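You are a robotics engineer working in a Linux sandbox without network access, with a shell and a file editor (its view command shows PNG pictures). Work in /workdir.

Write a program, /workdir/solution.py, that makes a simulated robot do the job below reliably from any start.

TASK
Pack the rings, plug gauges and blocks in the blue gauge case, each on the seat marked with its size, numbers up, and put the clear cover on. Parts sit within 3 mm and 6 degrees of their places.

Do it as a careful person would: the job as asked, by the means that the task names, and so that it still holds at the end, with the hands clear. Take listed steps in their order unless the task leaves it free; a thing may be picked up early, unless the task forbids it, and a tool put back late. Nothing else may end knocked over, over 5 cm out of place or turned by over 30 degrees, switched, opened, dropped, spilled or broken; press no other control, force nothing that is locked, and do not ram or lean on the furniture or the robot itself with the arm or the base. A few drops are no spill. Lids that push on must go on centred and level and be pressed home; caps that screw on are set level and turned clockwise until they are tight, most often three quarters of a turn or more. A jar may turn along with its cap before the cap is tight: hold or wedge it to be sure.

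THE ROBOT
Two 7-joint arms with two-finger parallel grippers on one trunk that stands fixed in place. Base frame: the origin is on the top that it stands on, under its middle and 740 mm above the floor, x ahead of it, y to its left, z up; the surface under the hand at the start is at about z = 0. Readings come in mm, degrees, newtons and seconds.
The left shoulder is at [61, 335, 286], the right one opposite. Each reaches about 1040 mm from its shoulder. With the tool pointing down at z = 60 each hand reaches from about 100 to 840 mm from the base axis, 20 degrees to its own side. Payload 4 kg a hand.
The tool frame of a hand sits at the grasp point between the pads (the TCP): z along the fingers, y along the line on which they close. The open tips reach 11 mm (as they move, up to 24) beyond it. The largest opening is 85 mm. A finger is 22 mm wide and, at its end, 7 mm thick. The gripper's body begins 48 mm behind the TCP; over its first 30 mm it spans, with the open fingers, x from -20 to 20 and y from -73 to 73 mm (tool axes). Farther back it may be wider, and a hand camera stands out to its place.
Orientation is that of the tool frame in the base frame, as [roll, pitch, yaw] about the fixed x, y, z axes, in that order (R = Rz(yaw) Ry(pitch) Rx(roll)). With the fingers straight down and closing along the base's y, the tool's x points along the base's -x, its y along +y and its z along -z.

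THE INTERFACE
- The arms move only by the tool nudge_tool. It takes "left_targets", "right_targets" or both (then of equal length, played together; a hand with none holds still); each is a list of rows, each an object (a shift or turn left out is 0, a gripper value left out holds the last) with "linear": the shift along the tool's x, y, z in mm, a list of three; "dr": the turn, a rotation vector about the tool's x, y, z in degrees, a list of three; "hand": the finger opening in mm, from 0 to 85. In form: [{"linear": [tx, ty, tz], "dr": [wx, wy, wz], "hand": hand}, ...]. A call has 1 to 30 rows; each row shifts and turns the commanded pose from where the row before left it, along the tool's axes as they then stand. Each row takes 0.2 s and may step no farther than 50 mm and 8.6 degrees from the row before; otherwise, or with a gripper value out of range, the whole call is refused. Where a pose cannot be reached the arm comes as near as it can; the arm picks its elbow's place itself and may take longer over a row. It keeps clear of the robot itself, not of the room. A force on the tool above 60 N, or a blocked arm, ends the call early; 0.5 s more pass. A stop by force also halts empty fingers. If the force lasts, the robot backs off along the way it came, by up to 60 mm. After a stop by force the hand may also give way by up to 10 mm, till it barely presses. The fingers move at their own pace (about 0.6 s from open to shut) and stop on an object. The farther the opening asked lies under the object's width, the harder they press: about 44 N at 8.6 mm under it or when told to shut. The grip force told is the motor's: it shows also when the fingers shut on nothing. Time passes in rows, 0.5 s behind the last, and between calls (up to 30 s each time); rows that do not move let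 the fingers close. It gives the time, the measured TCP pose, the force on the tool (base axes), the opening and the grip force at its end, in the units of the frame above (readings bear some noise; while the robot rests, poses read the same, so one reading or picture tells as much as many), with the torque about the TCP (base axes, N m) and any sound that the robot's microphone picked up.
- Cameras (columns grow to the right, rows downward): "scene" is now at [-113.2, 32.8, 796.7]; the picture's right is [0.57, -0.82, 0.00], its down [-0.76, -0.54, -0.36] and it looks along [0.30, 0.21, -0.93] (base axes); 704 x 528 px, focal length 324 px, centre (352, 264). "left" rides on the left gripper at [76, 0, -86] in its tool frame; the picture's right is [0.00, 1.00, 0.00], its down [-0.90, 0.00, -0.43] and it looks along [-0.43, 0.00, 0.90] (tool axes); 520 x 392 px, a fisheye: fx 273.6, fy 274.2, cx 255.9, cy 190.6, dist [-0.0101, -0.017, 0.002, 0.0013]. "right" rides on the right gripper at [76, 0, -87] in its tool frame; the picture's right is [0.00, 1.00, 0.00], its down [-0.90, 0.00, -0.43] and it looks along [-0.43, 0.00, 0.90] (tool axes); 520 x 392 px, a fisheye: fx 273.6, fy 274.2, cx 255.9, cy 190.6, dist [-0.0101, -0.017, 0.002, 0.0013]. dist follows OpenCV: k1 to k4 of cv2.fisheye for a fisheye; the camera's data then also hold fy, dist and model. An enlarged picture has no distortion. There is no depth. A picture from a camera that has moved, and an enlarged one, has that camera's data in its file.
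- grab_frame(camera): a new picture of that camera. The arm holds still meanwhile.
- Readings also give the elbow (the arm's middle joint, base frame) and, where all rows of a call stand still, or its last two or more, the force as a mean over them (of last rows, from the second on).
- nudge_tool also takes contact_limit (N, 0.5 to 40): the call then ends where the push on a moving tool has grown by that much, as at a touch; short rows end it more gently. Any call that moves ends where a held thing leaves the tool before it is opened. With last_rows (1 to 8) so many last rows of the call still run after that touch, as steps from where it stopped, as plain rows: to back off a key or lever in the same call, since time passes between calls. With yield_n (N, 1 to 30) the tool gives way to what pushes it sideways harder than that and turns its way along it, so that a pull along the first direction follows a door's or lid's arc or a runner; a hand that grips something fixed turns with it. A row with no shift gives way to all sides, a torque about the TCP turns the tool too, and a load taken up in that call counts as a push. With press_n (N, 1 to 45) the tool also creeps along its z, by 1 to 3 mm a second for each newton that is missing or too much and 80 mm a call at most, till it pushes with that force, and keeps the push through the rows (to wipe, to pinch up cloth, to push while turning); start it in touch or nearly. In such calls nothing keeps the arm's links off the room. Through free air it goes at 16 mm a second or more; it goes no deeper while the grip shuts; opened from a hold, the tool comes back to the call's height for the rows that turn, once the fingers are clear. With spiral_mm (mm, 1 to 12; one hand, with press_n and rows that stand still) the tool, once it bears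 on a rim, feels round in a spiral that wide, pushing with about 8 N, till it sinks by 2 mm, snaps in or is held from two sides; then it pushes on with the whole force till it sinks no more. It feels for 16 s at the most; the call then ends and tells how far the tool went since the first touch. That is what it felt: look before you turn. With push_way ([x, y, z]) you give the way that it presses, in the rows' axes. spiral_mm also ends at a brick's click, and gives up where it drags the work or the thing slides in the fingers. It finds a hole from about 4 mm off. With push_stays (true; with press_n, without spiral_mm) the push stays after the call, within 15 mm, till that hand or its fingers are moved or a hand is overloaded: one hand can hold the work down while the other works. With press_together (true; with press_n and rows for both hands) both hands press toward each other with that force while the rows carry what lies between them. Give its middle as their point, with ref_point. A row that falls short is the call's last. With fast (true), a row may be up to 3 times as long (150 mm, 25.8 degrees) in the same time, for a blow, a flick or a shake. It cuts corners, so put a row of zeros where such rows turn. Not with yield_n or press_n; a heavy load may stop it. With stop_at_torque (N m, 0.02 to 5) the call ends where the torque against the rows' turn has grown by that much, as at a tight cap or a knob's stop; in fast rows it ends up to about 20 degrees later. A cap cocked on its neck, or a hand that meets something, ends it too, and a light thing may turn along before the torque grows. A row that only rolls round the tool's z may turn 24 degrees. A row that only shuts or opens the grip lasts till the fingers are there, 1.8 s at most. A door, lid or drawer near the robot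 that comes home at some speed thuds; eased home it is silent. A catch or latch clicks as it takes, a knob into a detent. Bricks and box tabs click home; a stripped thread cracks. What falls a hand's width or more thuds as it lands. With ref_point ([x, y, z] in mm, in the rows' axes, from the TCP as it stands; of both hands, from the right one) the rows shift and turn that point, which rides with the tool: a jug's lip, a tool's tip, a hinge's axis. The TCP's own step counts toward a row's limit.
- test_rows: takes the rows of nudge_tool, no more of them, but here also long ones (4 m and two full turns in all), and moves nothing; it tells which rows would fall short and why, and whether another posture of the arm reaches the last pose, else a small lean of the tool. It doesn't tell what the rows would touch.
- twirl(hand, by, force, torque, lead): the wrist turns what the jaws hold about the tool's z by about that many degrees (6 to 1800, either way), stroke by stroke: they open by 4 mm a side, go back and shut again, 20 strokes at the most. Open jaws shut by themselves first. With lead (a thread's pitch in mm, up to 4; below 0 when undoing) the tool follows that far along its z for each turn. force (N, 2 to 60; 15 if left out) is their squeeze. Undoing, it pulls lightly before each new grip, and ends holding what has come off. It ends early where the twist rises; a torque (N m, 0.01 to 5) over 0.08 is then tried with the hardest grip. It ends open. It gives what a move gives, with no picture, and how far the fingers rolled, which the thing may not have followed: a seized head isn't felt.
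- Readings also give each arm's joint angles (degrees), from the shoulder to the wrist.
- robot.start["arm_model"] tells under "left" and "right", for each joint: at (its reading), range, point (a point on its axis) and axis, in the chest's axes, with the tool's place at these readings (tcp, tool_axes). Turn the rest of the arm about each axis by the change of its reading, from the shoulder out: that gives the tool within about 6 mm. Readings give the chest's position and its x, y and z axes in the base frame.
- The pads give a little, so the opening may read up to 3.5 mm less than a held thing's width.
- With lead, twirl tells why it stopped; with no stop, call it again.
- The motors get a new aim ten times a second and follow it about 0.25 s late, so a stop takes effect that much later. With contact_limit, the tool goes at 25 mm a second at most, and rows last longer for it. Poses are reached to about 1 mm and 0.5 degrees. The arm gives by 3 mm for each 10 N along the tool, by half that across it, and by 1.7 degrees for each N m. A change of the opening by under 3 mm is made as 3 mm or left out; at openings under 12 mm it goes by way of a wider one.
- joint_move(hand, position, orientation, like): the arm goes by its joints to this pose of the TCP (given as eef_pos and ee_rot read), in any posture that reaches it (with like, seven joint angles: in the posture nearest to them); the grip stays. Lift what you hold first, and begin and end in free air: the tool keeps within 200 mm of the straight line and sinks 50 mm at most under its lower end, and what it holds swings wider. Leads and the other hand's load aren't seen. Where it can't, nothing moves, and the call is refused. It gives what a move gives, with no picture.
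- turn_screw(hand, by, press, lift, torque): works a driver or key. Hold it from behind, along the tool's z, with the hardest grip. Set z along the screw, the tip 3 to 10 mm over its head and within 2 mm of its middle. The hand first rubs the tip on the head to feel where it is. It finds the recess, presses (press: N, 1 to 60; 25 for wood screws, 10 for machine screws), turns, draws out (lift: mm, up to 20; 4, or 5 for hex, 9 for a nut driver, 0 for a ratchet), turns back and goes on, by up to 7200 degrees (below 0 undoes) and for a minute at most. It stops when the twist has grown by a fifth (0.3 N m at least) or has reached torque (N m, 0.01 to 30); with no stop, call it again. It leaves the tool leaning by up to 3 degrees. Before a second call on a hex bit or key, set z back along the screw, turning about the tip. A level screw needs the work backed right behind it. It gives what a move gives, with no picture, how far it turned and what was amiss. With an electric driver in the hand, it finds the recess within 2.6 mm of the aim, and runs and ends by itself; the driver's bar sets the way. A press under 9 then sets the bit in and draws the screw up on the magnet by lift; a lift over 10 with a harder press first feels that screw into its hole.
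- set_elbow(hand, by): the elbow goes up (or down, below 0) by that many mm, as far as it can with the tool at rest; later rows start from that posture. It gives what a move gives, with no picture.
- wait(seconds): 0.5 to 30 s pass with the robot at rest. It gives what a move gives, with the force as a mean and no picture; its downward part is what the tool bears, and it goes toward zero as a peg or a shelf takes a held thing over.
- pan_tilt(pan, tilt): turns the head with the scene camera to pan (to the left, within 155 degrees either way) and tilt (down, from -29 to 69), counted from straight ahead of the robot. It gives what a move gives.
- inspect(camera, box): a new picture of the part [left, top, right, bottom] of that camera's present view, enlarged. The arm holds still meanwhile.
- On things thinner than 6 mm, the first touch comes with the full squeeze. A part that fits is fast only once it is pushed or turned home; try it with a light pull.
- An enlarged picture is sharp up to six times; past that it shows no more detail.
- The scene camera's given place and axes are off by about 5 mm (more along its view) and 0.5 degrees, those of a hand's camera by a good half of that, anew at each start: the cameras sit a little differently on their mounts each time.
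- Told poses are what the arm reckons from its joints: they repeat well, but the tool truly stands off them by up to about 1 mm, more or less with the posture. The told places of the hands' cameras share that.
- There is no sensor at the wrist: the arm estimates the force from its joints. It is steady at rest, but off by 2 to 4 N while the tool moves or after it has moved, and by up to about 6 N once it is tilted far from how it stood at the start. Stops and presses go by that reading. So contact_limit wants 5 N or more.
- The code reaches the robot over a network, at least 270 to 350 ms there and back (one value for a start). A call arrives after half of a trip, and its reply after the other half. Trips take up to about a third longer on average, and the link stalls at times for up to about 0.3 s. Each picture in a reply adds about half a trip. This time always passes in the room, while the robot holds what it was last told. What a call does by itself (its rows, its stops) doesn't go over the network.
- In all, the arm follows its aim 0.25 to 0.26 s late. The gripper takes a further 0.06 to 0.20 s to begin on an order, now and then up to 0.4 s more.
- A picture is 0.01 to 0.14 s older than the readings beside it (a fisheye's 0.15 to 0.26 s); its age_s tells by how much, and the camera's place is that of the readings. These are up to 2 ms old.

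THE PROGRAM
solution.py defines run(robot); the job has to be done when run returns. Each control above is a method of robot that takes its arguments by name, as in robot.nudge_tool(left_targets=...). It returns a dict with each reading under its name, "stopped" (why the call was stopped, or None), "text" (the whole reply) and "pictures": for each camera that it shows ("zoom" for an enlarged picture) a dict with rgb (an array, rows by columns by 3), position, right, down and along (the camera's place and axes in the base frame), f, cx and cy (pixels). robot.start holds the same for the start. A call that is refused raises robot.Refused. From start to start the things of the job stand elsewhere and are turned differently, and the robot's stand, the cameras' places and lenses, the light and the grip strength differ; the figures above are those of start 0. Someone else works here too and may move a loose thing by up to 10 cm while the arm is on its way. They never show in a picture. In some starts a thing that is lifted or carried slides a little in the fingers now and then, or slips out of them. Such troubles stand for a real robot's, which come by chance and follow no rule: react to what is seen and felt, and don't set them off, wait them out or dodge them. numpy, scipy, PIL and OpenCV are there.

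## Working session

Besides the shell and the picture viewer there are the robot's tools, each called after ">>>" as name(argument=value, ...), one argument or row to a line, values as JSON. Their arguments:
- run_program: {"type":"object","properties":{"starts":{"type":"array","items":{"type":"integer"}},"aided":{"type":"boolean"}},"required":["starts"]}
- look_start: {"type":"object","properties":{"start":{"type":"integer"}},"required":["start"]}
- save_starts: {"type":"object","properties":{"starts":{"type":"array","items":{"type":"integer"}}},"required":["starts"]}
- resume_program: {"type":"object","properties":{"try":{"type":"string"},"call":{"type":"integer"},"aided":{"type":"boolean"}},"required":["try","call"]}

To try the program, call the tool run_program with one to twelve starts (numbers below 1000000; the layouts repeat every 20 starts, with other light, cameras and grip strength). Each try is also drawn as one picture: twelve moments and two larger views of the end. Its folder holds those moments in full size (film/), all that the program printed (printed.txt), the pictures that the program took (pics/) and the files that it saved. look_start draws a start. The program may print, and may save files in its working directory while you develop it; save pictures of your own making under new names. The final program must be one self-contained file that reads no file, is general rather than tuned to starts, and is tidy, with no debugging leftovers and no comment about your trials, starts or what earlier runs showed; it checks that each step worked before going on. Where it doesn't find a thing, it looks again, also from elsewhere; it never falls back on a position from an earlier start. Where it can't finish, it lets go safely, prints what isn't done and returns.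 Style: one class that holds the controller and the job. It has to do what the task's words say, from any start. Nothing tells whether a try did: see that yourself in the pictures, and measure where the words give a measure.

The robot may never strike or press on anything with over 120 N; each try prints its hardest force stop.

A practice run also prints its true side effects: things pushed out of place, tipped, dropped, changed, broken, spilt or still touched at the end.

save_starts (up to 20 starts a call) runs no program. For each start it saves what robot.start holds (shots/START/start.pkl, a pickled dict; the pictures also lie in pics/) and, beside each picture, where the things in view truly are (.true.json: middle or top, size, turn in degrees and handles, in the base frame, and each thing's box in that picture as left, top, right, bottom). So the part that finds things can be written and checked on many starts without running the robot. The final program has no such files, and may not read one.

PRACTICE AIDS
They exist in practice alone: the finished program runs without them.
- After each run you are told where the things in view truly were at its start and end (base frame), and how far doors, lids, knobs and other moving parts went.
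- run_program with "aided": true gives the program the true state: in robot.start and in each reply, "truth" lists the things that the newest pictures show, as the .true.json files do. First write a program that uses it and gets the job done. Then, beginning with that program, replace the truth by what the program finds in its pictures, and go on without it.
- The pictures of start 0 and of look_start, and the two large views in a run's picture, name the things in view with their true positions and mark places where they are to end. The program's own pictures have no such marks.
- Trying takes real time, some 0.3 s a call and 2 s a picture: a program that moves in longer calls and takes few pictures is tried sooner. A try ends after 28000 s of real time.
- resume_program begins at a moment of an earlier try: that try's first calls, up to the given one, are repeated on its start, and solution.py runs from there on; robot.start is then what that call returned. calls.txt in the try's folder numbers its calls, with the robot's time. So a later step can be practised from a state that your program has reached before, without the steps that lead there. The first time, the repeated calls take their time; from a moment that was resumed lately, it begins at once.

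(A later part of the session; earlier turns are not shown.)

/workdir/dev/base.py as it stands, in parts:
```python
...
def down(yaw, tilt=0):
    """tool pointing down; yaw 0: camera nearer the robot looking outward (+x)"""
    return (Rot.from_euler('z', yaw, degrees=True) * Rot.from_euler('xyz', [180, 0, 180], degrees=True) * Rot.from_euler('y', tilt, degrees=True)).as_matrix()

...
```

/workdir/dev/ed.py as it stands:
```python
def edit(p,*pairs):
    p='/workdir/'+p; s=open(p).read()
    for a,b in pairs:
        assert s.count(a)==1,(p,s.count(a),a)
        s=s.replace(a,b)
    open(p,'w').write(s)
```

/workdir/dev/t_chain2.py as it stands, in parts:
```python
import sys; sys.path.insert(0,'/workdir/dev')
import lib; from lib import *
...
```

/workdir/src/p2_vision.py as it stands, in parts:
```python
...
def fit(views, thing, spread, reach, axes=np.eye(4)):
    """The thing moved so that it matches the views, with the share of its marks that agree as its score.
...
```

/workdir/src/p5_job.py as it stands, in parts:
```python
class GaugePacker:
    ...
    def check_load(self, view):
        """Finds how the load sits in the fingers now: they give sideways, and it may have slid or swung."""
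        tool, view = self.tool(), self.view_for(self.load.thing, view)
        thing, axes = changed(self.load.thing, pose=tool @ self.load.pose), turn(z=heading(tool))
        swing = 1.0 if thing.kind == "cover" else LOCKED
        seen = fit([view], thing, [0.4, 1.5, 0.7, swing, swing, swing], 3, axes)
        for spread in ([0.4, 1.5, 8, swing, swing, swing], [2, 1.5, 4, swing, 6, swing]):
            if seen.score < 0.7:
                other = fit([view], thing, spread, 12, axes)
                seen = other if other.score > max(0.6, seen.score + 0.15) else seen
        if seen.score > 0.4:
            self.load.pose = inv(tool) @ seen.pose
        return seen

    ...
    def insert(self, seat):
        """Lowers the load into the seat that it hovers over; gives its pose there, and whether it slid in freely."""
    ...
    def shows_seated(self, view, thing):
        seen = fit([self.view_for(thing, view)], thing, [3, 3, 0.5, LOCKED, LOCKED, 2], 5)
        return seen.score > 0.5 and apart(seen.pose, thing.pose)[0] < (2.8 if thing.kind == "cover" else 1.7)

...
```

```bash
cd /workdir; for f in runs/0{17,18,19,20,21}_*/dev.txt; do awk -v f=$(basename $(dirname $f)) '/lined up/{cur=$5" "$6" "$9} /TRUE SLIDE/{print f, cur, $0}' $f; done | sed -E 's/ +/ /g' | awk '!/ w (0|1|2|3)\.[0-9] /' | cut -c1-150 | grep -v "^017_start.*cover" | head -100
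```

```text
017_start12 plug 20 30>60 [82 136s] TRUE SLIDE [ 0.7 1.6 0.8 -88. ] w 20.0 [500.0, -79.0, 112.0] 2 123.0 tool [515. -96. 135.]
017_start12 block 55 0>0 [104 164s] TRUE SLIDE [-57.2 -14.6 86.2 0. ] w 28.4 [399.0, -27.0, 10.0] 0 118.0 tool [400. 34. 118.]
017_start12 block 55 45>45 [299 504s] TRUE SLIDE [ -0.1 0.1 -0.2 -90. ] w 54.8 [440.0, 140.0, 90.0] 0 120.0 tool [428. 133. 104.]
017_start12 plug 17 15>15 [373 608s] TRUE SLIDE [ 26.4 -26.4 82.8 90. ] w 25.7 [163.0, 303.0, 45.0] 90 -23.0 tool [170. 277. 160.]
017_start12 plug 20 15>15 [417 674s] TRUE SLIDE [-1.2 0.2 -2.5 5. ] w 19.7 [171.0, 331.0, 82.0] 5 145.0 tool [174. 330. 105.]
017_start12 plug 20 15>15 [420 680s] TRUE SLIDE [ 1.2 -0.1 2.4 0. ] w 19.7 [420.0, 0.0, 114.0] 5 160.0 tool [422. 0. 139.]
017_start12 ring 25 0>0 [578 922s] TRUE SLIDE [127.9 115.5 269. 0. ] w 58.1 [280.0, 176.0, 44.0] 0 0.0 tool [278. 236. 370.]
017_start21 block 40 15>15 [38 63s] TRUE SLIDE [58.7 79.4 65.2 90. ] w 48.4 [208.0, -43.0, 20.0] 90 93.0 tool [240. 31. 127.]
017_start21 plug None 45>45 [491 996s] TRUE SLIDE [ 0.2 0.4 0.3 -90. ] w 16.8 [560.0, -1.0, 112.0] 0 -177.0 tool [545. 8. 133.]
017_start21 block 40 30>60 [562 1144s] TRUE SLIDE [ -0.2 -0.1 -0.5 -90. ] w 20.0 [440.0, 200.0, 87.0] 0 -44.0 tool [449. 192. 102.]
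017_start21 block 55 0>0 [584 1176s] TRUE SLIDE [-19.7 21. 74.7 0. ] w 28.4 [239.0, 176.0, 46.0] 0 -96.0 tool [219. 196. 143.]
017_start23 block 55 15>15 [41 67s] TRUE SLIDE [ 92. -15.5 47.9 0. ] w 28.4 [342.0, 193.0, 46.0] 0 96.0 tool [325. 265. 140.]
017_start23 plug None 45>45 [260 392s] TRUE SLIDE [ -0.4 0. -0.6 -90. ] w 16.8 [380.0, 0.0, 113.0] 0 148.0 tool [380. -20. 126.]
017_start23 plug None 45>45 [343 528s] TRUE SLIDE [ -0.1 -0.3 1. -89. ] w 16.8 [400.0, -120.0, 112.0] 1 70.0 tool [ 409. -104. 124.]
017_start23 ring 30 0>0 [415 624s] TRUE SLIDE [-47.1 30.7 77. 0. ] w 64.4 [380.0, 245.0, 44.0] 0 -123.0 tool [394. 299. 134.]
017_start23 ring 30 45>45 [453 678s] TRUE SLIDE [ -0. 0. 0.2 -90. ] w 55.7 [501.0, -27.0, 106.0] 90 -3.0 tool [501. -12. 114.]
017_start23 ring 20 15>15 [498 754s] TRUE SLIDE [-41.8 51.5 94.5 0. ] w 53.1 [339.0, -211.0, 8.0] 0 -10.0 tool [ 338. -126. 107.]
017_start23 ring 30 45>45 [788 1318s] TRUE SLIDE [ 0.1 -0.3 -0.5 -89. ] w 55.1 [500.0, -20.0, 89.0] 1 95.0 tool [495. -15. 103.]
017_start23 ring 30 15>15 [816 1354s] TRUE SLIDE [-0.7 -0.3 0.5 4. ] w 54.5 [380.0, 320.0, 46.0] 4 -178.0 tool [378. 319. 62.]
017_start26 plug 12 0>0 [131 178s] TRUE SLIDE [-97.6 -15. 100.5 0. ] w 25.1 [278.0, 44.0, 31.0] 0 35.0 tool [219. 123. 156.]
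017_start26 plug None 39>60 [215 328s] TRUE SLIDE [ -0.9 0.4 -0.4 -80. ] w 16.7 [462.0, -97.0, 111.0] 10 42.0 tool [ 444. -109. 131.]
017_start26 plug None 39>60 [217 330s] TRUE SLIDE [ 1. -0. 0.1 -9. ] w 16.7 [458.0, -99.0, 48.0] 1 42.0 tool [ 443. -109. 71.]
017_start26 plug 14 0>0 [290 431s] TRUE SLIDE [-6.4 19.4 85.8 90. ] w 25.1 [226.0, 155.0, 45.0] 90 86.0 tool [217. 175. 156.]
017_start26 plug 17 0>0 [332 495s] TRUE SLIDE [52.9 0.8 80.6 0. ] w 25.5 [217.0, 278.0, 51.0] 0 5.0 tool [217. 227. 155.]
017_start26 plug None 45>45 [377 574s] TRUE SLIDE [ -0. -0. 1. -88.] w 16.7 [480.0, 21.0, 109.0] 2 94.0 tool [461. 32. 135.]
017_start26 ring 30 15>15 [457 686s] TRUE SLIDE [-65.3 -33.7 67.8 0. ] w 64.2 [330.0, 126.0, 44.0] 0 -77.0 tool [374. 46. 108.]
017_start26 ring 25 0>0 [514 756s] TRUE SLIDE [28. 12.3 65.8 6. ] w 58.5 [335.0, 165.0, 58.0] 6 98.0 tool [332. 195. 139.]
017_start26 ring 25 5>0 [574 867s] TRUE SLIDE [ 0.2 0.6 -0.3 -5. ] w 49.8 [501.0, -1.0, 88.0] 1 53.0 tool [501. -0. 102.]
017_start26 plug 17 60>30 [727 1131s] TRUE SLIDE [ 0.6 0.7 0.4 -90. ] w 16.7 [500.0, -1.0, 112.0] 0 33.0 tool [510. -10. 137.]
017_start29 block 55 0>0 [38 58s] TRUE SLIDE [-16.1 -32.6 72.1 0. ] w 28.5 [288.0, 228.0, 46.0] 0 -95.0 tool [320. 246. 141.]
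017_start29 block 40 15>15 [113 159s] TRUE SLIDE [-23. 24.9 80.8 0. ] w 28.5 [345.0, 101.0, 46.0] 0 92.0 tool [320. 150. 142.]
017_start29 plug 17 0>0 [227 320s] TRUE SLIDE [-12.3 26.5 63.4 0. ] w 25.5 [284.0, 201.0, 67.0] 0 -107.0 tool [268. 226. 155.]
017_start29 ring 20 15>15 [306 427s] TRUE SLIDE [-33.5 22.8 90.4 49. ] w 53.2 [204.0, 41.0, 22.0] 49 61.0 tool [257. 76. 118.]
017_start29 ring 20 19>30 [345 494s] TRUE SLIDE [ -0.1 -0.3 -0.3 -49. ] w 44.1 [360.0, -20.0, 90.0] 3 31.0 tool [361. -25. 108.]
017_start29 ring 25 0>0 [392 553s] TRUE SLIDE [-28.9 -36.9 75.8 0. ] w 58.5 [380.0, 126.0, 44.0] 0 45.0 tool [396. 172. 134.]
017_start29 ring 25 45>45 [431 619s] TRUE SLIDE [ 0.5 -0. -0.1 -90. ] w 50.2 [380.0, -13.0, 105.0] 90 0.0 tool [380. -30. 114.]
017_start37 block 40 15>15 [105 165s] TRUE SLIDE [-14.7 5.3 79.8 90. ] w 48.0 [294.0, -149.0, 46.0] 90 102.0 tool [ 334. -144. 143.]
017_start37 block 40 45>45 [198 312s] TRUE SLIDE [ -0.5 0. -0.8 -89. ] w 40.0 [560.0, -240.0, 89.0] 1 30.0 tool [ 569. -255. 108.]
017_start37 block 55 30>30 [220 342s] TRUE SLIDE [ 33.3 -46.4 51.1 14. ] w 28.5 [264.0, -228.0, 53.0] 14 -121.0 tool [ 310. -230. 141.]
017_start37 block 55 5>15 [251 396s] TRUE SLIDE [ 0. 0.6 0. -14. ] w 20.1 [382.0, 279.0, 90.0] 0 0.0 tool [377. 279. 108.]
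018_start42 plug None 45>45 [158 228s] TRUE SLIDE [ 2.3 0.4 1.8 -87. ] w 16.8 [522.0, -38.0, 109.0] 3 153.0 tool [505. -48. 131.]
018_start43 block 40 0>0 [63 92s] TRUE SLIDE [-0.8 -0.3 3.4 0. ] w 20.0 [320.0, 196.0, 116.0] 0 90.0 tool [320. 196. 142.]
018_start45 block 55 0>0 [82 112s] TRUE SLIDE [ 0.3 -0.2 -0.8 3. ] w 19.9 [320.0, 247.0, 45.0] 3 -90.0 tool [320. 246. 67.]
018_start45 block 55 0>0 [91 123s] TRUE SLIDE [-0.2 1. -0.7 4. ] w 19.9 [320.0, 247.0, 43.0] 7 -90.0 tool [319. 246. 64.]
018_start45 plug None 45>45 [228 346s] TRUE SLIDE [ 0.2 0.7 0.7 -89. ] w 16.8 [520.0, 0.0, 111.0] 1 93.0 tool [502. 5. 132.]
018_start45 plug None 45>45 [230 349s] TRUE SLIDE [ 0.1 -0.7 0.2 5. ] w 16.8 [526.0, -3.0, 47.0] 6 92.0 tool [507. 3. 66.]
018_start45 ring 20 15>15 [306 446s] TRUE SLIDE [-0.5 1.1 0. 5. ] w 43.7 [380.0, 126.0, 46.0] 5 -166.0 tool [382. 128. 64.]
018_start46 block 55 0>0 [40 64s] TRUE SLIDE [ 1.5 -2.1 0. 1. ] w 20.0 [270.0, 246.0, 77.0] 1 -89.0 tool [271. 245. 101.]
018_start46 plug None 45>45 [166 232s] TRUE SLIDE [ -1. -1.2 1.2 -89. ] w 16.8 [480.0, -40.0, 110.0] 1 24.0 tool [499. -51. 135.]
019_start12 block 40 15>15 [39 64s] TRUE SLIDE [-8. 9. 79.1 0. ] w 28.4 [229.0, 168.0, 46.0] 0 90.0 tool [221. 200. 146.]
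019_start12 plug 14 15>15 [120 172s] TRUE SLIDE [ 39.3 -95.4 74.7 0. ] w 25.7 [267.0, 90.0, 31.0] 0 80.0 tool [316. 5. 139.]
019_start12 plug None 45>45 [157 241s] TRUE SLIDE [ 0.3 1.4 -0.1 -89. ] w 16.7 [420.0, 0.0, 112.0] 1 -179.0 tool [415. 21. 136.]
019_start12 plug 17 15>15 [179 271s] TRUE SLIDE [28.6 16.8 59.3 0. ] w 25.7 [170.0, 257.0, 67.0] 0 57.0 tool [171. 274. 158.]
019_start12 plug 20 15>15 [232 344s] TRUE SLIDE [-1.3 1.9 -0.1 0. ] w 19.7 [165.0, 327.0, 132.0] 0 20.0 tool [168. 324. 157.]
019_start12 ring 20 15>15 [313 455s] TRUE SLIDE [0.9 0.6 2.4 1. ] w 44.8 [280.0, 177.0, 122.0] 1 6.0 tool [281. 177. 143.]
019_start12 ring 30 0>0 [338 488s] TRUE SLIDE [-20.2 -22.8 73. 15. ] w 63.7 [285.0, 288.0, 51.0] 15 5.0 tool [280. 318. 138.]
019_start12 ring 30 13>0 [368 533s] TRUE SLIDE [ 0.7 -1.6 0.9 -12. ] w 54.0 [381.0, 1.0, 86.0] 3 31.0 tool [380. 0. 101.]
019_start12 ring 30 13>0 [371 537s] TRUE SLIDE [-0.3 0.3 -0.1 -3. ] w 54.0 [381.0, 2.0, 8.0] 0 31.0 tool [381. 1. 23.]
019_start12 ring 25 0>0 [415 598s] TRUE SLIDE [ 0.1 1.4 -0.5 21. ] w 50.0 [279.0, 238.0, 357.0] 21 -59.0 tool [277. 234. 372.]
019_start12 ring 25 0>0 [416 600s] TRUE SLIDE [ -0.1 -0.4 0.2 -20. ] w 50.0 [280.0, 243.0, 125.0] 1 -61.0 tool [280. 244. 141.]
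019_start21 block 40 15>15 [38 63s] TRUE SLIDE [62.6 51.8 75.7 90. ] w 48.0 [229.0, -24.0, 10.0] 90 -35.0 tool [241. 31. 127.]
019_start21 block 40 45>45 [101 170s] TRUE SLIDE [ -1.4 0.4 1.6 -86. ] w 40.0 [561.0, 0.0, 89.0] 4 -45.0 tool [548. -13. 108.]
019_start21 block 40 0>0 [126 206s] TRUE SLIDE [0.6 0.2 2.2 0. ] w 20.0 [220.0, 95.0, 49.0] 0 -90.0 tool [220. 94. 74.]
019_start21 ring 30 0>0 [340 506s] TRUE SLIDE [-33.4 64.7 97.6 0. ] w 64.8 [69.0, 118.0, 8.0] 0 175.0 tool [119. 169. 120.]
019_start23 block 55 15>15 [41 68s] TRUE SLIDE [ 67.1 -17.9 53.1 90. ] w 28.4 [344.0, 217.0, 46.0] 90 92.0 tool [325. 264. 140.]
019_start23 block 55 45>45 [78 131s] TRUE SLIDE [ -0.6 -0.4 0.9 -88. ] w 55.1 [420.0, -239.0, 86.0] 2 105.0 tool [ 405. -243. 103.]
019_start23 ring 20 0>0 [390 556s] TRUE SLIDE [ 61.4 -73.6 75.9 0. ] w 53.1 [380.0, 245.0, 44.0] 0 -105.0 tool [382. 150. 137.]
019_start23 ring 20 0>0 [415 585s] TRUE SLIDE [ 0.4 -0. 2.2 0. ] w 43.5 [380.0, 176.0, 44.0] 0 30.0 tool [379. 175. 61.]
019_start23 cover None 0>0 [436 610s] TRUE SLIDE [73.9 2. 80. 0. ] w 26.4 [329.0, 586.0, 51.0] 0 134.0 tool [372. 527. 184.]
019_start23 cover None 0>0 [465 651s] TRUE SLIDE [-0. 0.6 3.2 0. ] w 18.0 [335.0, 251.0, 143.0] 0 91.0 tool [335. 251. 198.]
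019_start26 block 40 0>0 [128 187s] TRUE SLIDE [ 0. -0.2 -0.2 3. ] w 20.1 [270.0, 146.0, 45.0] 3 -90.0 tool [270. 144. 68.]
019_start26 plug 12 0>0 [174 250s] TRUE SLIDE [-38.4 -90.1 100.2 0. ] w 25.1 [278.0, 44.0, 31.0] 0 35.0 tool [218. 122. 156.]
019_start26 plug None 45>45 [241 372s] TRUE SLIDE [ -0.2 0.6 0.3 -90. ] w 16.7 [459.0, -100.0, 111.0] 0 -22.0 tool [ 455. -118. 132.]
019_start26 plug None 45>45 [243 374s] TRUE SLIDE [ 0.5 -0.3 -0.2 3. ] w 16.7 [461.0, -99.0, 46.0] 3 -22.0 tool [ 457. -117. 66.]
019_start26 plug None 45>45 [368 560s] TRUE SLIDE [ 0.1 -0.8 0.6 -90. ] w 16.7 [399.0, -180.0, 112.0] 0 102.0 tool [ 405. -162. 132.]
019_start26 plug 17 15>15 [390 590s] TRUE SLIDE [ 78.5 -16.6 47.1 0. ] w 25.5 [274.0, 192.0, 67.0] 0 -124.0 tool [218. 222. 160.]
019_start26 ring 30 15>15 [493 730s] TRUE SLIDE [50.1 44.5 73.4 0. ] w 64.2 [369.0, -2.0, 8.0] 0 78.0 tool [375. 48. 109.]
019_start26 ring 30 0>0 [543 799s] TRUE SLIDE [-2.4 0.4 -0.4 0. ] w 54.7 [330.0, 268.0, 125.0] 0 -138.0 tool [330. 268. 139.]
019_start26 ring 25 0>0 [568 833s] TRUE SLIDE [30.5 25.2 67.2 30. ] w 58.5 [327.0, 154.0, 56.0] 30 91.0 tool [333. 193. 139.]
019_start26 ring 25 13>45 [598 881s] TRUE SLIDE [ -1.8 0.2 -0.3 -28. ] w 50.2 [499.0, 0.0, 87.0] 2 26.0 tool [492. -5. 105.]
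019_start26 cover None 0>0 [647 944s] TRUE SLIDE [-30.1 -46.6 73.5 4. ] w 26.2 [423.0, 440.0, 59.0] 4 -161.0 tool [457. 392. 183.]
019_start29 block 55 0>0 [38 59s] TRUE SLIDE [-23.6 -41. 72.5 0. ] w 28.5 [280.0, 221.0, 46.0] 0 -99.0 tool [321. 246. 141.]
019_start29 block 40 15>15 [94 134s] TRUE SLIDE [115.9 -0.2 52.1 0. ] w 28.5 [320.0, 245.0, 39.0] 0 -90.0 tool [320. 152. 145.]
019_start29 block 40 30>60 [139 212s] TRUE SLIDE [ 0.5 0.6 0.5 -90. ] w 39.9 [560.0, -190.0, 88.0] 90 -180.0 tool [ 560. -173. 103.]
019_start29 block 40 45>45 [159 246s] TRUE SLIDE [ 0.6 -0.4 0.2 -90. ] w 39.9 [560.0, -180.0, 90.0] 0 -165.0 tool [ 555. -163. 108.]
019_start29 plug 17 0>0 [256 373s] TRUE SLIDE [-33.9 20.9 62.6 0. ] w 25.5 [289.0, 192.0, 67.0] 0 -82.0 tool [268. 227. 154.]
019_start29 ring 20 15>15 [336 480s] TRUE SLIDE [-25.3 58.5 87.2 90. ] w 53.2 [181.0, 32.0, 23.0] 90 56.0 tool [251. 67. 118.]
019_start29 ring 20 45>45 [410 614s] TRUE SLIDE [ -0.8 -0.2 -0.3 -89. ] w 44.5 [361.0, -19.0, 87.0] 1 -83.0 tool [361. -33. 109.]
019_start29 ring 25 0>0 [457 673s] TRUE SLIDE [31.5 31.9 75.5 0. ] w 58.5 [380.0, 126.0, 44.0] 0 -68.0 tool [395. 170. 134.]
019_start29 ring 30 0>0 [476 695s] TRUE SLIDE [ 17. 8.3 86. 180. ] w 64.2 [501.0, 107.0, 8.0] 180 144.0 tool [497. 127. 108.]
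019_start29 ring 25 45>45 [559 820s] TRUE SLIDE [ -0.2 0. -1. -89. ] w 48.6 [500.0, 7.0, 106.0] 90 1.0 tool [500. -10. 114.]
019_start29 ring 25 45>45 [608 914s] TRUE SLIDE [ 0.7 0.1 -0. -89. ] w 48.3 [500.0, 1.0, 89.0] 1 -13.0 tool [491. -4. 105.]
019_start29 cover None 0>0 [657 978s] TRUE SLIDE [12. 67.4 70. 16. ] w 26.2 [427.0, 231.0, 75.0] 16 112.0 tool [361. 214. 198.]
019_start29 cover None 16>0 [683 1015s] TRUE SLIDE [ 0.1 -0.2 0.4 -16. ] w 17.9 [462.0, -120.0, 131.0] 0 30.0 tool [ 462. -120. 186.]
019_start34 block 55 15>15 [149 193s] TRUE SLIDE [-61.6 37.7 62. 0. ] w 28.4 [383.0, 68.0, 32.0] 0 -117.0 tool [365. 5. 125.]
019_start34 plug 17 0>0 [491 749s] TRUE SLIDE [167.3 -36.3 35.7 0. ] w 25.6 [333.0, -328.0, 51.0] 0 47.0 tool [ 318. -172. 143.]
019_start34 plug None 30>60 [538 843s] TRUE SLIDE [ -0. -0.1 0.3 -89. ] w 16.9 [501.0, -120.0, 112.0] 1 49.0 tool [ 512. -102. 132.]
019_start34 plug 14 0>0 [621 963s] TRUE SLIDE [41.7 53.4 71.4 0. ] w 25.6 [333.0, -172.0, 51.0] 0 -178.0 tool [ 388. -133. 146.]
019_start34 plug None 45>45 [648 1011s] TRUE SLIDE [ 0.7 0.8 0.4 -88. ] w 16.9 [483.0, -116.0, 111.0] 2 -172.0 tool [ 480. -134. 132.]
019_start34 plug None 45>45 [651 1015s] TRUE SLIDE [ 0.5 -0.8 -0.5 3. ] w 16.9 [502.0, -117.0, 46.0] 5 -180.0 tool [ 497. -136. 65.]
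```

```bash
cd /workdir; cp -r src /tmp/src_021; python3 - <<'E'
import sys; sys.path.insert(0,'/workdir/dev'); from ed import edit
edit('src/p5_job.py',
('''        """Finds how the load sits in the fingers now: they give sideways, and it may have slid or swung."""''',
 '''        """Finds how the load sits in the fingers now: they give sideways, and it may have slid down."""'''),
('''        for spread in ([0.4, 1.5, 8, swing, swing, swing], [2, 1.5, 4, swing, 6, swing]):
            if seen.score < 0.7:
                other = fit([view], thing, spread, 12, axes)
                seen = other if other.score > max(0.6, seen.score + 0.15) else seen
''','''        if seen.score < 0.7:
            slid = fit([view], thing, [0.4, 1.5, 8, swing, swing, swing], 12, axes)
            seen = slid if slid.score > max(0.6, seen.score + 0.15) else seen
'''),
('''< (2.8 if thing.kind == "cover" else 1.7)''','''< (4 if thing.kind == "cover" else 1.7)'''),
)
E
cat src/p[1-5]_*.py | awk 'length>120{print NR": "length}' | tr '\n' ' '; cd dev; python3 t_chain2.py 018,019,020
```

```text
254: 121 297: 121 758: 130 820: 124 856: 125 894: 122 967: 127 989: 130 1185: 124 1263: 122 1337: 122 1340: 122 1445: 126 1458: 122 1492: 126 1516: 126 1534: 127 1590: 124 1613: 123 block  62 take [ 0.07 -0.05] part [-0.01  0.1   0.13] seat [-0.11  0.11] ERR [ 0.1  -0.01] sd [0.48 0.34] case [ 0.15 -0.11]
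plug   127 take [0.11 0.11] part [-0.2   0.23 -0.16] seat [0.03 0.27] ERR [-0.23 -0.04] sd [0.51 0.39] case [-0.09 -0.02]
ring   96 take [0.41 0.07] part [ 0.27  0.09 -0.22] seat [0.09 0.09] ERR [ 0.18 -0.  ] sd [0.46 0.34] case [ 0.04 -0.1 ]
cover  41 take [-0.23  0.01] part [-0.04  0.01  0.06] seat [-0.06  0.01] ERR [0.02 0.  ] sd [0.43 0.37] case [-0.12 -0.01]
outward % [-0.02  0.02] rms 0.449 mount [-0.17 -0.31 -0.38]
toolx tooly outx outy cx cy [-0.03 -0.02 -0.02  0.07  0.01 -0.08] resid [0.445]
```

```bash
cd /workdir; grep -hE "fit shows_seated cover" runs/021_*/dev.txt | cut -c1-150; grep -hE "PINNED cover" runs/02[01]_*/dev.txt | cut -c1-170; grep -h "done cover" runs/021_*/dev.txt
```

```text
[452 663s]   fit shows_seated cover s0.98 n90 labels 0 moved [0.4, 0.2, -0.6] r[-0.0, 0.0, -0.3]
[294 408s]   fit shows_seated cover s0.93 n90 labels 0 moved [0.3, 0.5, -0.5] r[-0.0, 0.0, 0.1]
[299 394s]   fit shows_seated cover s0.99 n90 labels 0 moved [-0.1, -0.2, -0.5] r[0.0, 0.0, 0.1]
[284 405s]   fit shows_seated cover s0.98 n90 labels 0 moved [1.6, 0.1, -0.5] r[0.0, 0.0, -0.1]
[305 411s]   fit shows_seated cover s0.98 n90 labels 0 moved [3.0, -0.6, -0.6] r[0.0, 0.0, -0.1]
[309 419s]   fit shows_seated cover s0.98 n90 labels 0 moved [0.9, -1.0, -0.5] r[-0.0, 0.0, -0.2]
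[303 418s]   fit shows_seated cover s0.98 n90 labels 0 moved [1.0, 0.5, -0.5] r[-0.0, 0.0, -0.1]
[324 427s]   fit shows_seated cover s0.96 n90 labels 0 moved [0.9, 0.3, -0.5] r[0.0, 0.0, -0.3]
[419 599s]   fit shows_seated cover s0.99 n90 labels 0 moved [2.6, -0.6, -0.7] r[0.0, 0.0, 0.3]
[315 435s]   fit shows_seated cover s0.98 n90 labels 0 moved [3.2, -0.5, -0.6] r[0.0, 0.0, -0.1]
[329 452s]   fit shows_seated cover s0.95 n90 labels 0 moved [1.7, 0.5, -0.4] r[-0.0, 0.0, -0.1]
[310 414s]   fit shows_seated cover s0.98 n90 labels 0 moved [0.1, -0.3, -0.6] r[-0.0, 0.0, -0.1]
[451 643s]   PINNED cover None measured s0.78 n558 [483.  71.   0.] TRUE-EST [0.4, -0.5, -0.0] tilt 0 (est 0.0) dyaw -0.5
[530 752s]   PINNED cover None measured s0.78 n558 [512.  11.   0.] TRUE-EST [0.9, -1.3, -0.0] tilt 0 (est 0.0) dyaw 0.1
[354 508s]   PINNED cover None measured s0.79 n558 [ 179. -555.    0.] TRUE-EST [0.2, 0.4, -0.0] tilt 0 (est 0.0) dyaw 0.3
[522 749s]   PINNED cover None measured s0.78 n558 [ 469. -177.    0.] TRUE-EST [-1.1, 2.8, -0.0] tilt 0 (est 0.0) dyaw -0.4
[552 795s]   PINNED cover None measured s0.77 n558 [ 470. -179.    0.] TRUE-EST [-1.0, 3.1, -0.0] tilt 0 (est 0.0) dyaw 0.5
[773 1111s]   PINNED cover None measured s0.75 n558 [ 559. -225.    0.] TRUE-EST [-0.8, 2.4, -0.0] tilt 0 (est 0.0) dyaw 0.2
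[344 489s]   PINNED cover None measured s0.79 n558 [460. -59.   0.] TRUE-EST [-2.2, 0.4, -0.0] tilt 0 (est 0.0) dyaw 0.3
[289 406s]   PINNED cover None measured s0.84 n558 [508. 570.   0.] TRUE-EST [0.2, 0.3, -0.0] tilt 0 (est 0.0) dyaw -0.2
[389 556s]   PINNED cover None measured s0.81 n558 [461. -61.   0.] TRUE-EST [-0.2, 0.5, -0.0] tilt 0 (est 0.0) dyaw -0.1
[912 1292s]   PINNED cover None measured s0.81 n270 [460.  68.  16.] TRUE-EST [-0.2, 2.0, 1.1] tilt 11 (est 8.6) dyaw 0.8
[1001 1412s]   PINNED cover None measured s0.81 n558 [460. -81.   0.] TRUE-EST [0.2, 0.3, -0.0] tilt 0 (est 0.0) dyaw -0.4
[311 429s]   PINNED cover None measured s0.76 n270 [ 403. -450.   19.] TRUE-EST [-0.1, 0.3, -0.3] tilt 9 (est 8.2) dyaw -0.3
[427 595s]   PINNED cover None measured s0.83 n558 [225. 106.   0.] TRUE-EST [0.2, -0.3, -0.0] tilt 0 (est 0.0) dyaw -0.2
[317 431s]   PINNED cover None packed s0.75 n270 [286. 302.  16.] TRUE-EST [0.3, -0.0, -0.4] tilt 0 (est 0.0) dyaw -0.4
[282 380s]   PINNED cover None measured s0.73 n558 [408. 531.   0.] TRUE-EST [-0.3, 1.5, -0.0] tilt 0 (est 0.0) dyaw -0.4
[276 379s]   PINNED cover None measured s0.77 n558 [ 407. -422.    0.] TRUE-EST [-0.0, -0.2, -0.0] tilt 0 (est 0.0) dyaw -0.1
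[326 453s]   PINNED cover None packed s0.75 n270 [ 264. -252.   16.] TRUE-EST [1.3, 0.2, -0.1] tilt 0 (est 0.0) dyaw 0.1
[452 663s]   done cover None TRUE-EST [0.7, 0.5, 0.0] tilt 0 (est 0.0) dyaw -0.0
[294 408s]   done cover None TRUE-EST [-0.3, 0.4, 0.0] tilt 0 (est 0.0) dyaw 0.0
[299 394s]   done cover None TRUE-EST [1.2, 0.1, 0.0] tilt 0 (est 0.0) dyaw -0.0
[284 405s]   done cover None TRUE-EST [1.4, -0.4, 0.0] tilt 0 (est 0.0) dyaw -0.3
[309 419s]   done cover None TRUE-EST [0.8, -0.1, 0.0] tilt 0 (est 0.0) dyaw -0.4
[303 418s]   done cover None TRUE-EST [-0.9, -0.5, 0.0] tilt 0 (est 0.0) dyaw 0.1
[324 427s]   done cover None TRUE-EST [0.2, 0.5, 0.0] tilt 0 (est 0.0) dyaw -0.2
[419 599s]   done cover None TRUE-EST [0.4, 1.8, 0.0] tilt 0 (est 0.0) dyaw -0.0
[329 452s]   done cover None TRUE-EST [1.2, -0.1, 0.0] tilt 0 (est 0.0) dyaw -0.0
[310 414s]   done cover None TRUE-EST [0.3, -0.7, 0.0] tilt 0 (est 0.0) dyaw -0.1
```

```bash
cd /workdir; cat > dev/lint.py <<'E'
import ast,sys,re,collections,glob
src=''.join(open(f).read() for f in sorted(glob.glob('/workdir/src/p[1-5]_*.py')))
tree=ast.parse(src)
used=collections.Counter()
for n in ast.walk(tree):
    if isinstance(n,ast.Name) and isinstance(n.ctx,ast.Load): used[n.id]+=1
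    if isinstance(n,ast.Attribute) and isinstance(n.ctx,ast.Load): used['.'+n.attr]+=1
for n in tree.body:
    if isinstance(n,ast.FunctionDef) and not used[n.name]: print('unused fn',n.name)
    if isinstance(n,ast.Assign):
        for t in ast.walk(n.targets[0]):
            if isinstance(t,ast.Name) and not used[t.id]: print('unused const',t.id)
    if isinstance(n,(ast.Import,ast.ImportFrom)):
        for a in n.names:
            if not used[a.asname or a.name]: print('unused import',a.name)
    if isinstance(n,ast.ClassDef):
        for m in n.body:
            if isinstance(m,ast.FunctionDef) and not used['.'+m.name] and m.name!='__init__': print('unused method',m.name)
for f in ast.walk(tree):
    if isinstance(f,ast.FunctionDef):
        st={x.id for x in ast.walk(f) if isinstance(x,ast.Name) and isinstance(x.ctx,ast.Store)}|{a.arg for a in f.args.args}
        ld={x.id for x in ast.walk(f) if isinstance(x,ast.Name) and isinstance(x.ctx,ast.Load)}
        for v in st-ld-{'_','self'}: print('unused local',f.name,v)
attrs={x.attr for x in ast.walk(tree) if isinstance(x,ast.Attribute) and isinstance(x.ctx,ast.Store)}
kw={k.arg for x in ast.walk(tree) if isinstance(x,ast.Call) and getattr(x.func,'id','') in('Record','changed') for k in x.keywords if k.arg}
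print('unused attrs',[a for a in attrs|kw if not used['.'+a]])
for f in sorted(glob.glob('/workdir/src/p[1-5]_*.py')):
    for i,l in enumerate(open(f),1):
        if len(l.rstrip('\n'))>120: print(f[-13:],i,l.rstrip())
E
python3 dev/lint.py
```

```text
unused fn run
unused local seek view
unused attrs []
c/p1_model.py 254         return np.vstack([rectangle(32, 6, 102)] + [rectangle(x, y, z) for x, y in ((32, 9), (35, 6)) for z in (77, 99)])
c/p1_model.py 297     centre = shift(z=corners_of(thing.kind, thing.size)[:, 2].max() - {"plug": 16.8, "ring": 8, "block": 10}[thing.kind])
rc/p3_find.py 85             if merit > best_merit and (kind not in PARTS or clearance(point_of(thing.pose, z=8)[None], platforms + TRUNK)[0] > 0):
rc/p3_find.py 147             point = first.pose[:3, 3] + (point - first.pose[:3, 3]) * (z - first.pose[2, 3]) / (point[2] - first.pose[2, 3])
rc/p3_find.py 183         shares.append(np.mean([sample(np.float32(colour_mask(view, "block")), project(view, points)) * in_sight(view, points)
rc/p3_find.py 221     return changed(case, pose=max(poses, key=lambda p: sample(tone(view, "print"), project(view, apply(p, posts))).sum()))
rc/p4_plan.py 55         found = [(shift(z=10) @ way, width, 9, 9) for way, width in ((turn(), 20), (turn(x=90), 20), (turn(z=90), thing.size))]
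rc/p4_plan.py 77                     found.append(Record(pose=aim @ shift(side, 0, depth - fingertip(width)), width=width, poses=poses, cost=cost))
src/p5_job.py 165         rise, high = (shift(z=max(0, 175 - apply(pose, cargo)[:, 2].min())) @ pose for pose in (self.aims[self.hand], goal))
src/p5_job.py 243         return [size for part, size in SEATS if part == kind and all(t.size != size for t in self.all_of(kind, "packed"))]
src/p5_job.py 317         x, y = np.meshgrid(np.arange(WORK_AREA[0] + 40, WORK_AREA[1], 40), np.arange(40 - WORK_AREA[2], WORK_AREA[2], 40))
src/p5_job.py 320         self.unseen = np.vstack([cells[room > 10], cells[room > 95] + [0, 0, 80]])  # the high ones for the cover's handle
src/p5_job.py 425         likeness = {size: max((text * model).sum(), (text[::-1, ::-1] * model).sum()) for size, model in self.numbers.items()}
src/p5_job.py 438             if lean(pose) < 125 and self.vantage(face, 130, self.mounts, facing=pose[:3, 2]) and self.shows_number(thing):
src/p5_job.py 472         self.things = [t for t in self.things if t.kind != found.kind or norm(middle_of(t) - middle_of(found)) > 14] + [found]
src/p5_job.py 496         poses = np.array([shift(*spot[:2]) @ turn(z=yaw) @ attitude for spot in (first, second) for yaw in range(0, 360, 15)])
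src/p5_job.py 514         return abs(joints - self.joints(hand)).max(1) / 250 + 1.5 * (self.hand not in (None, hand)) + (hand not in self.mounts)
src/p5_job.py 570                     plans.append(Record(cost=totals.min(), hand=hand, grip=grip, pose=grip.poses[pick], joints=joints[pick],
src/p5_job.py 593                         self.can_reach(plan.hand, pose @ plan.grip.pose, plan.opening) for pose in (plan.pose, plan.goal)):
```

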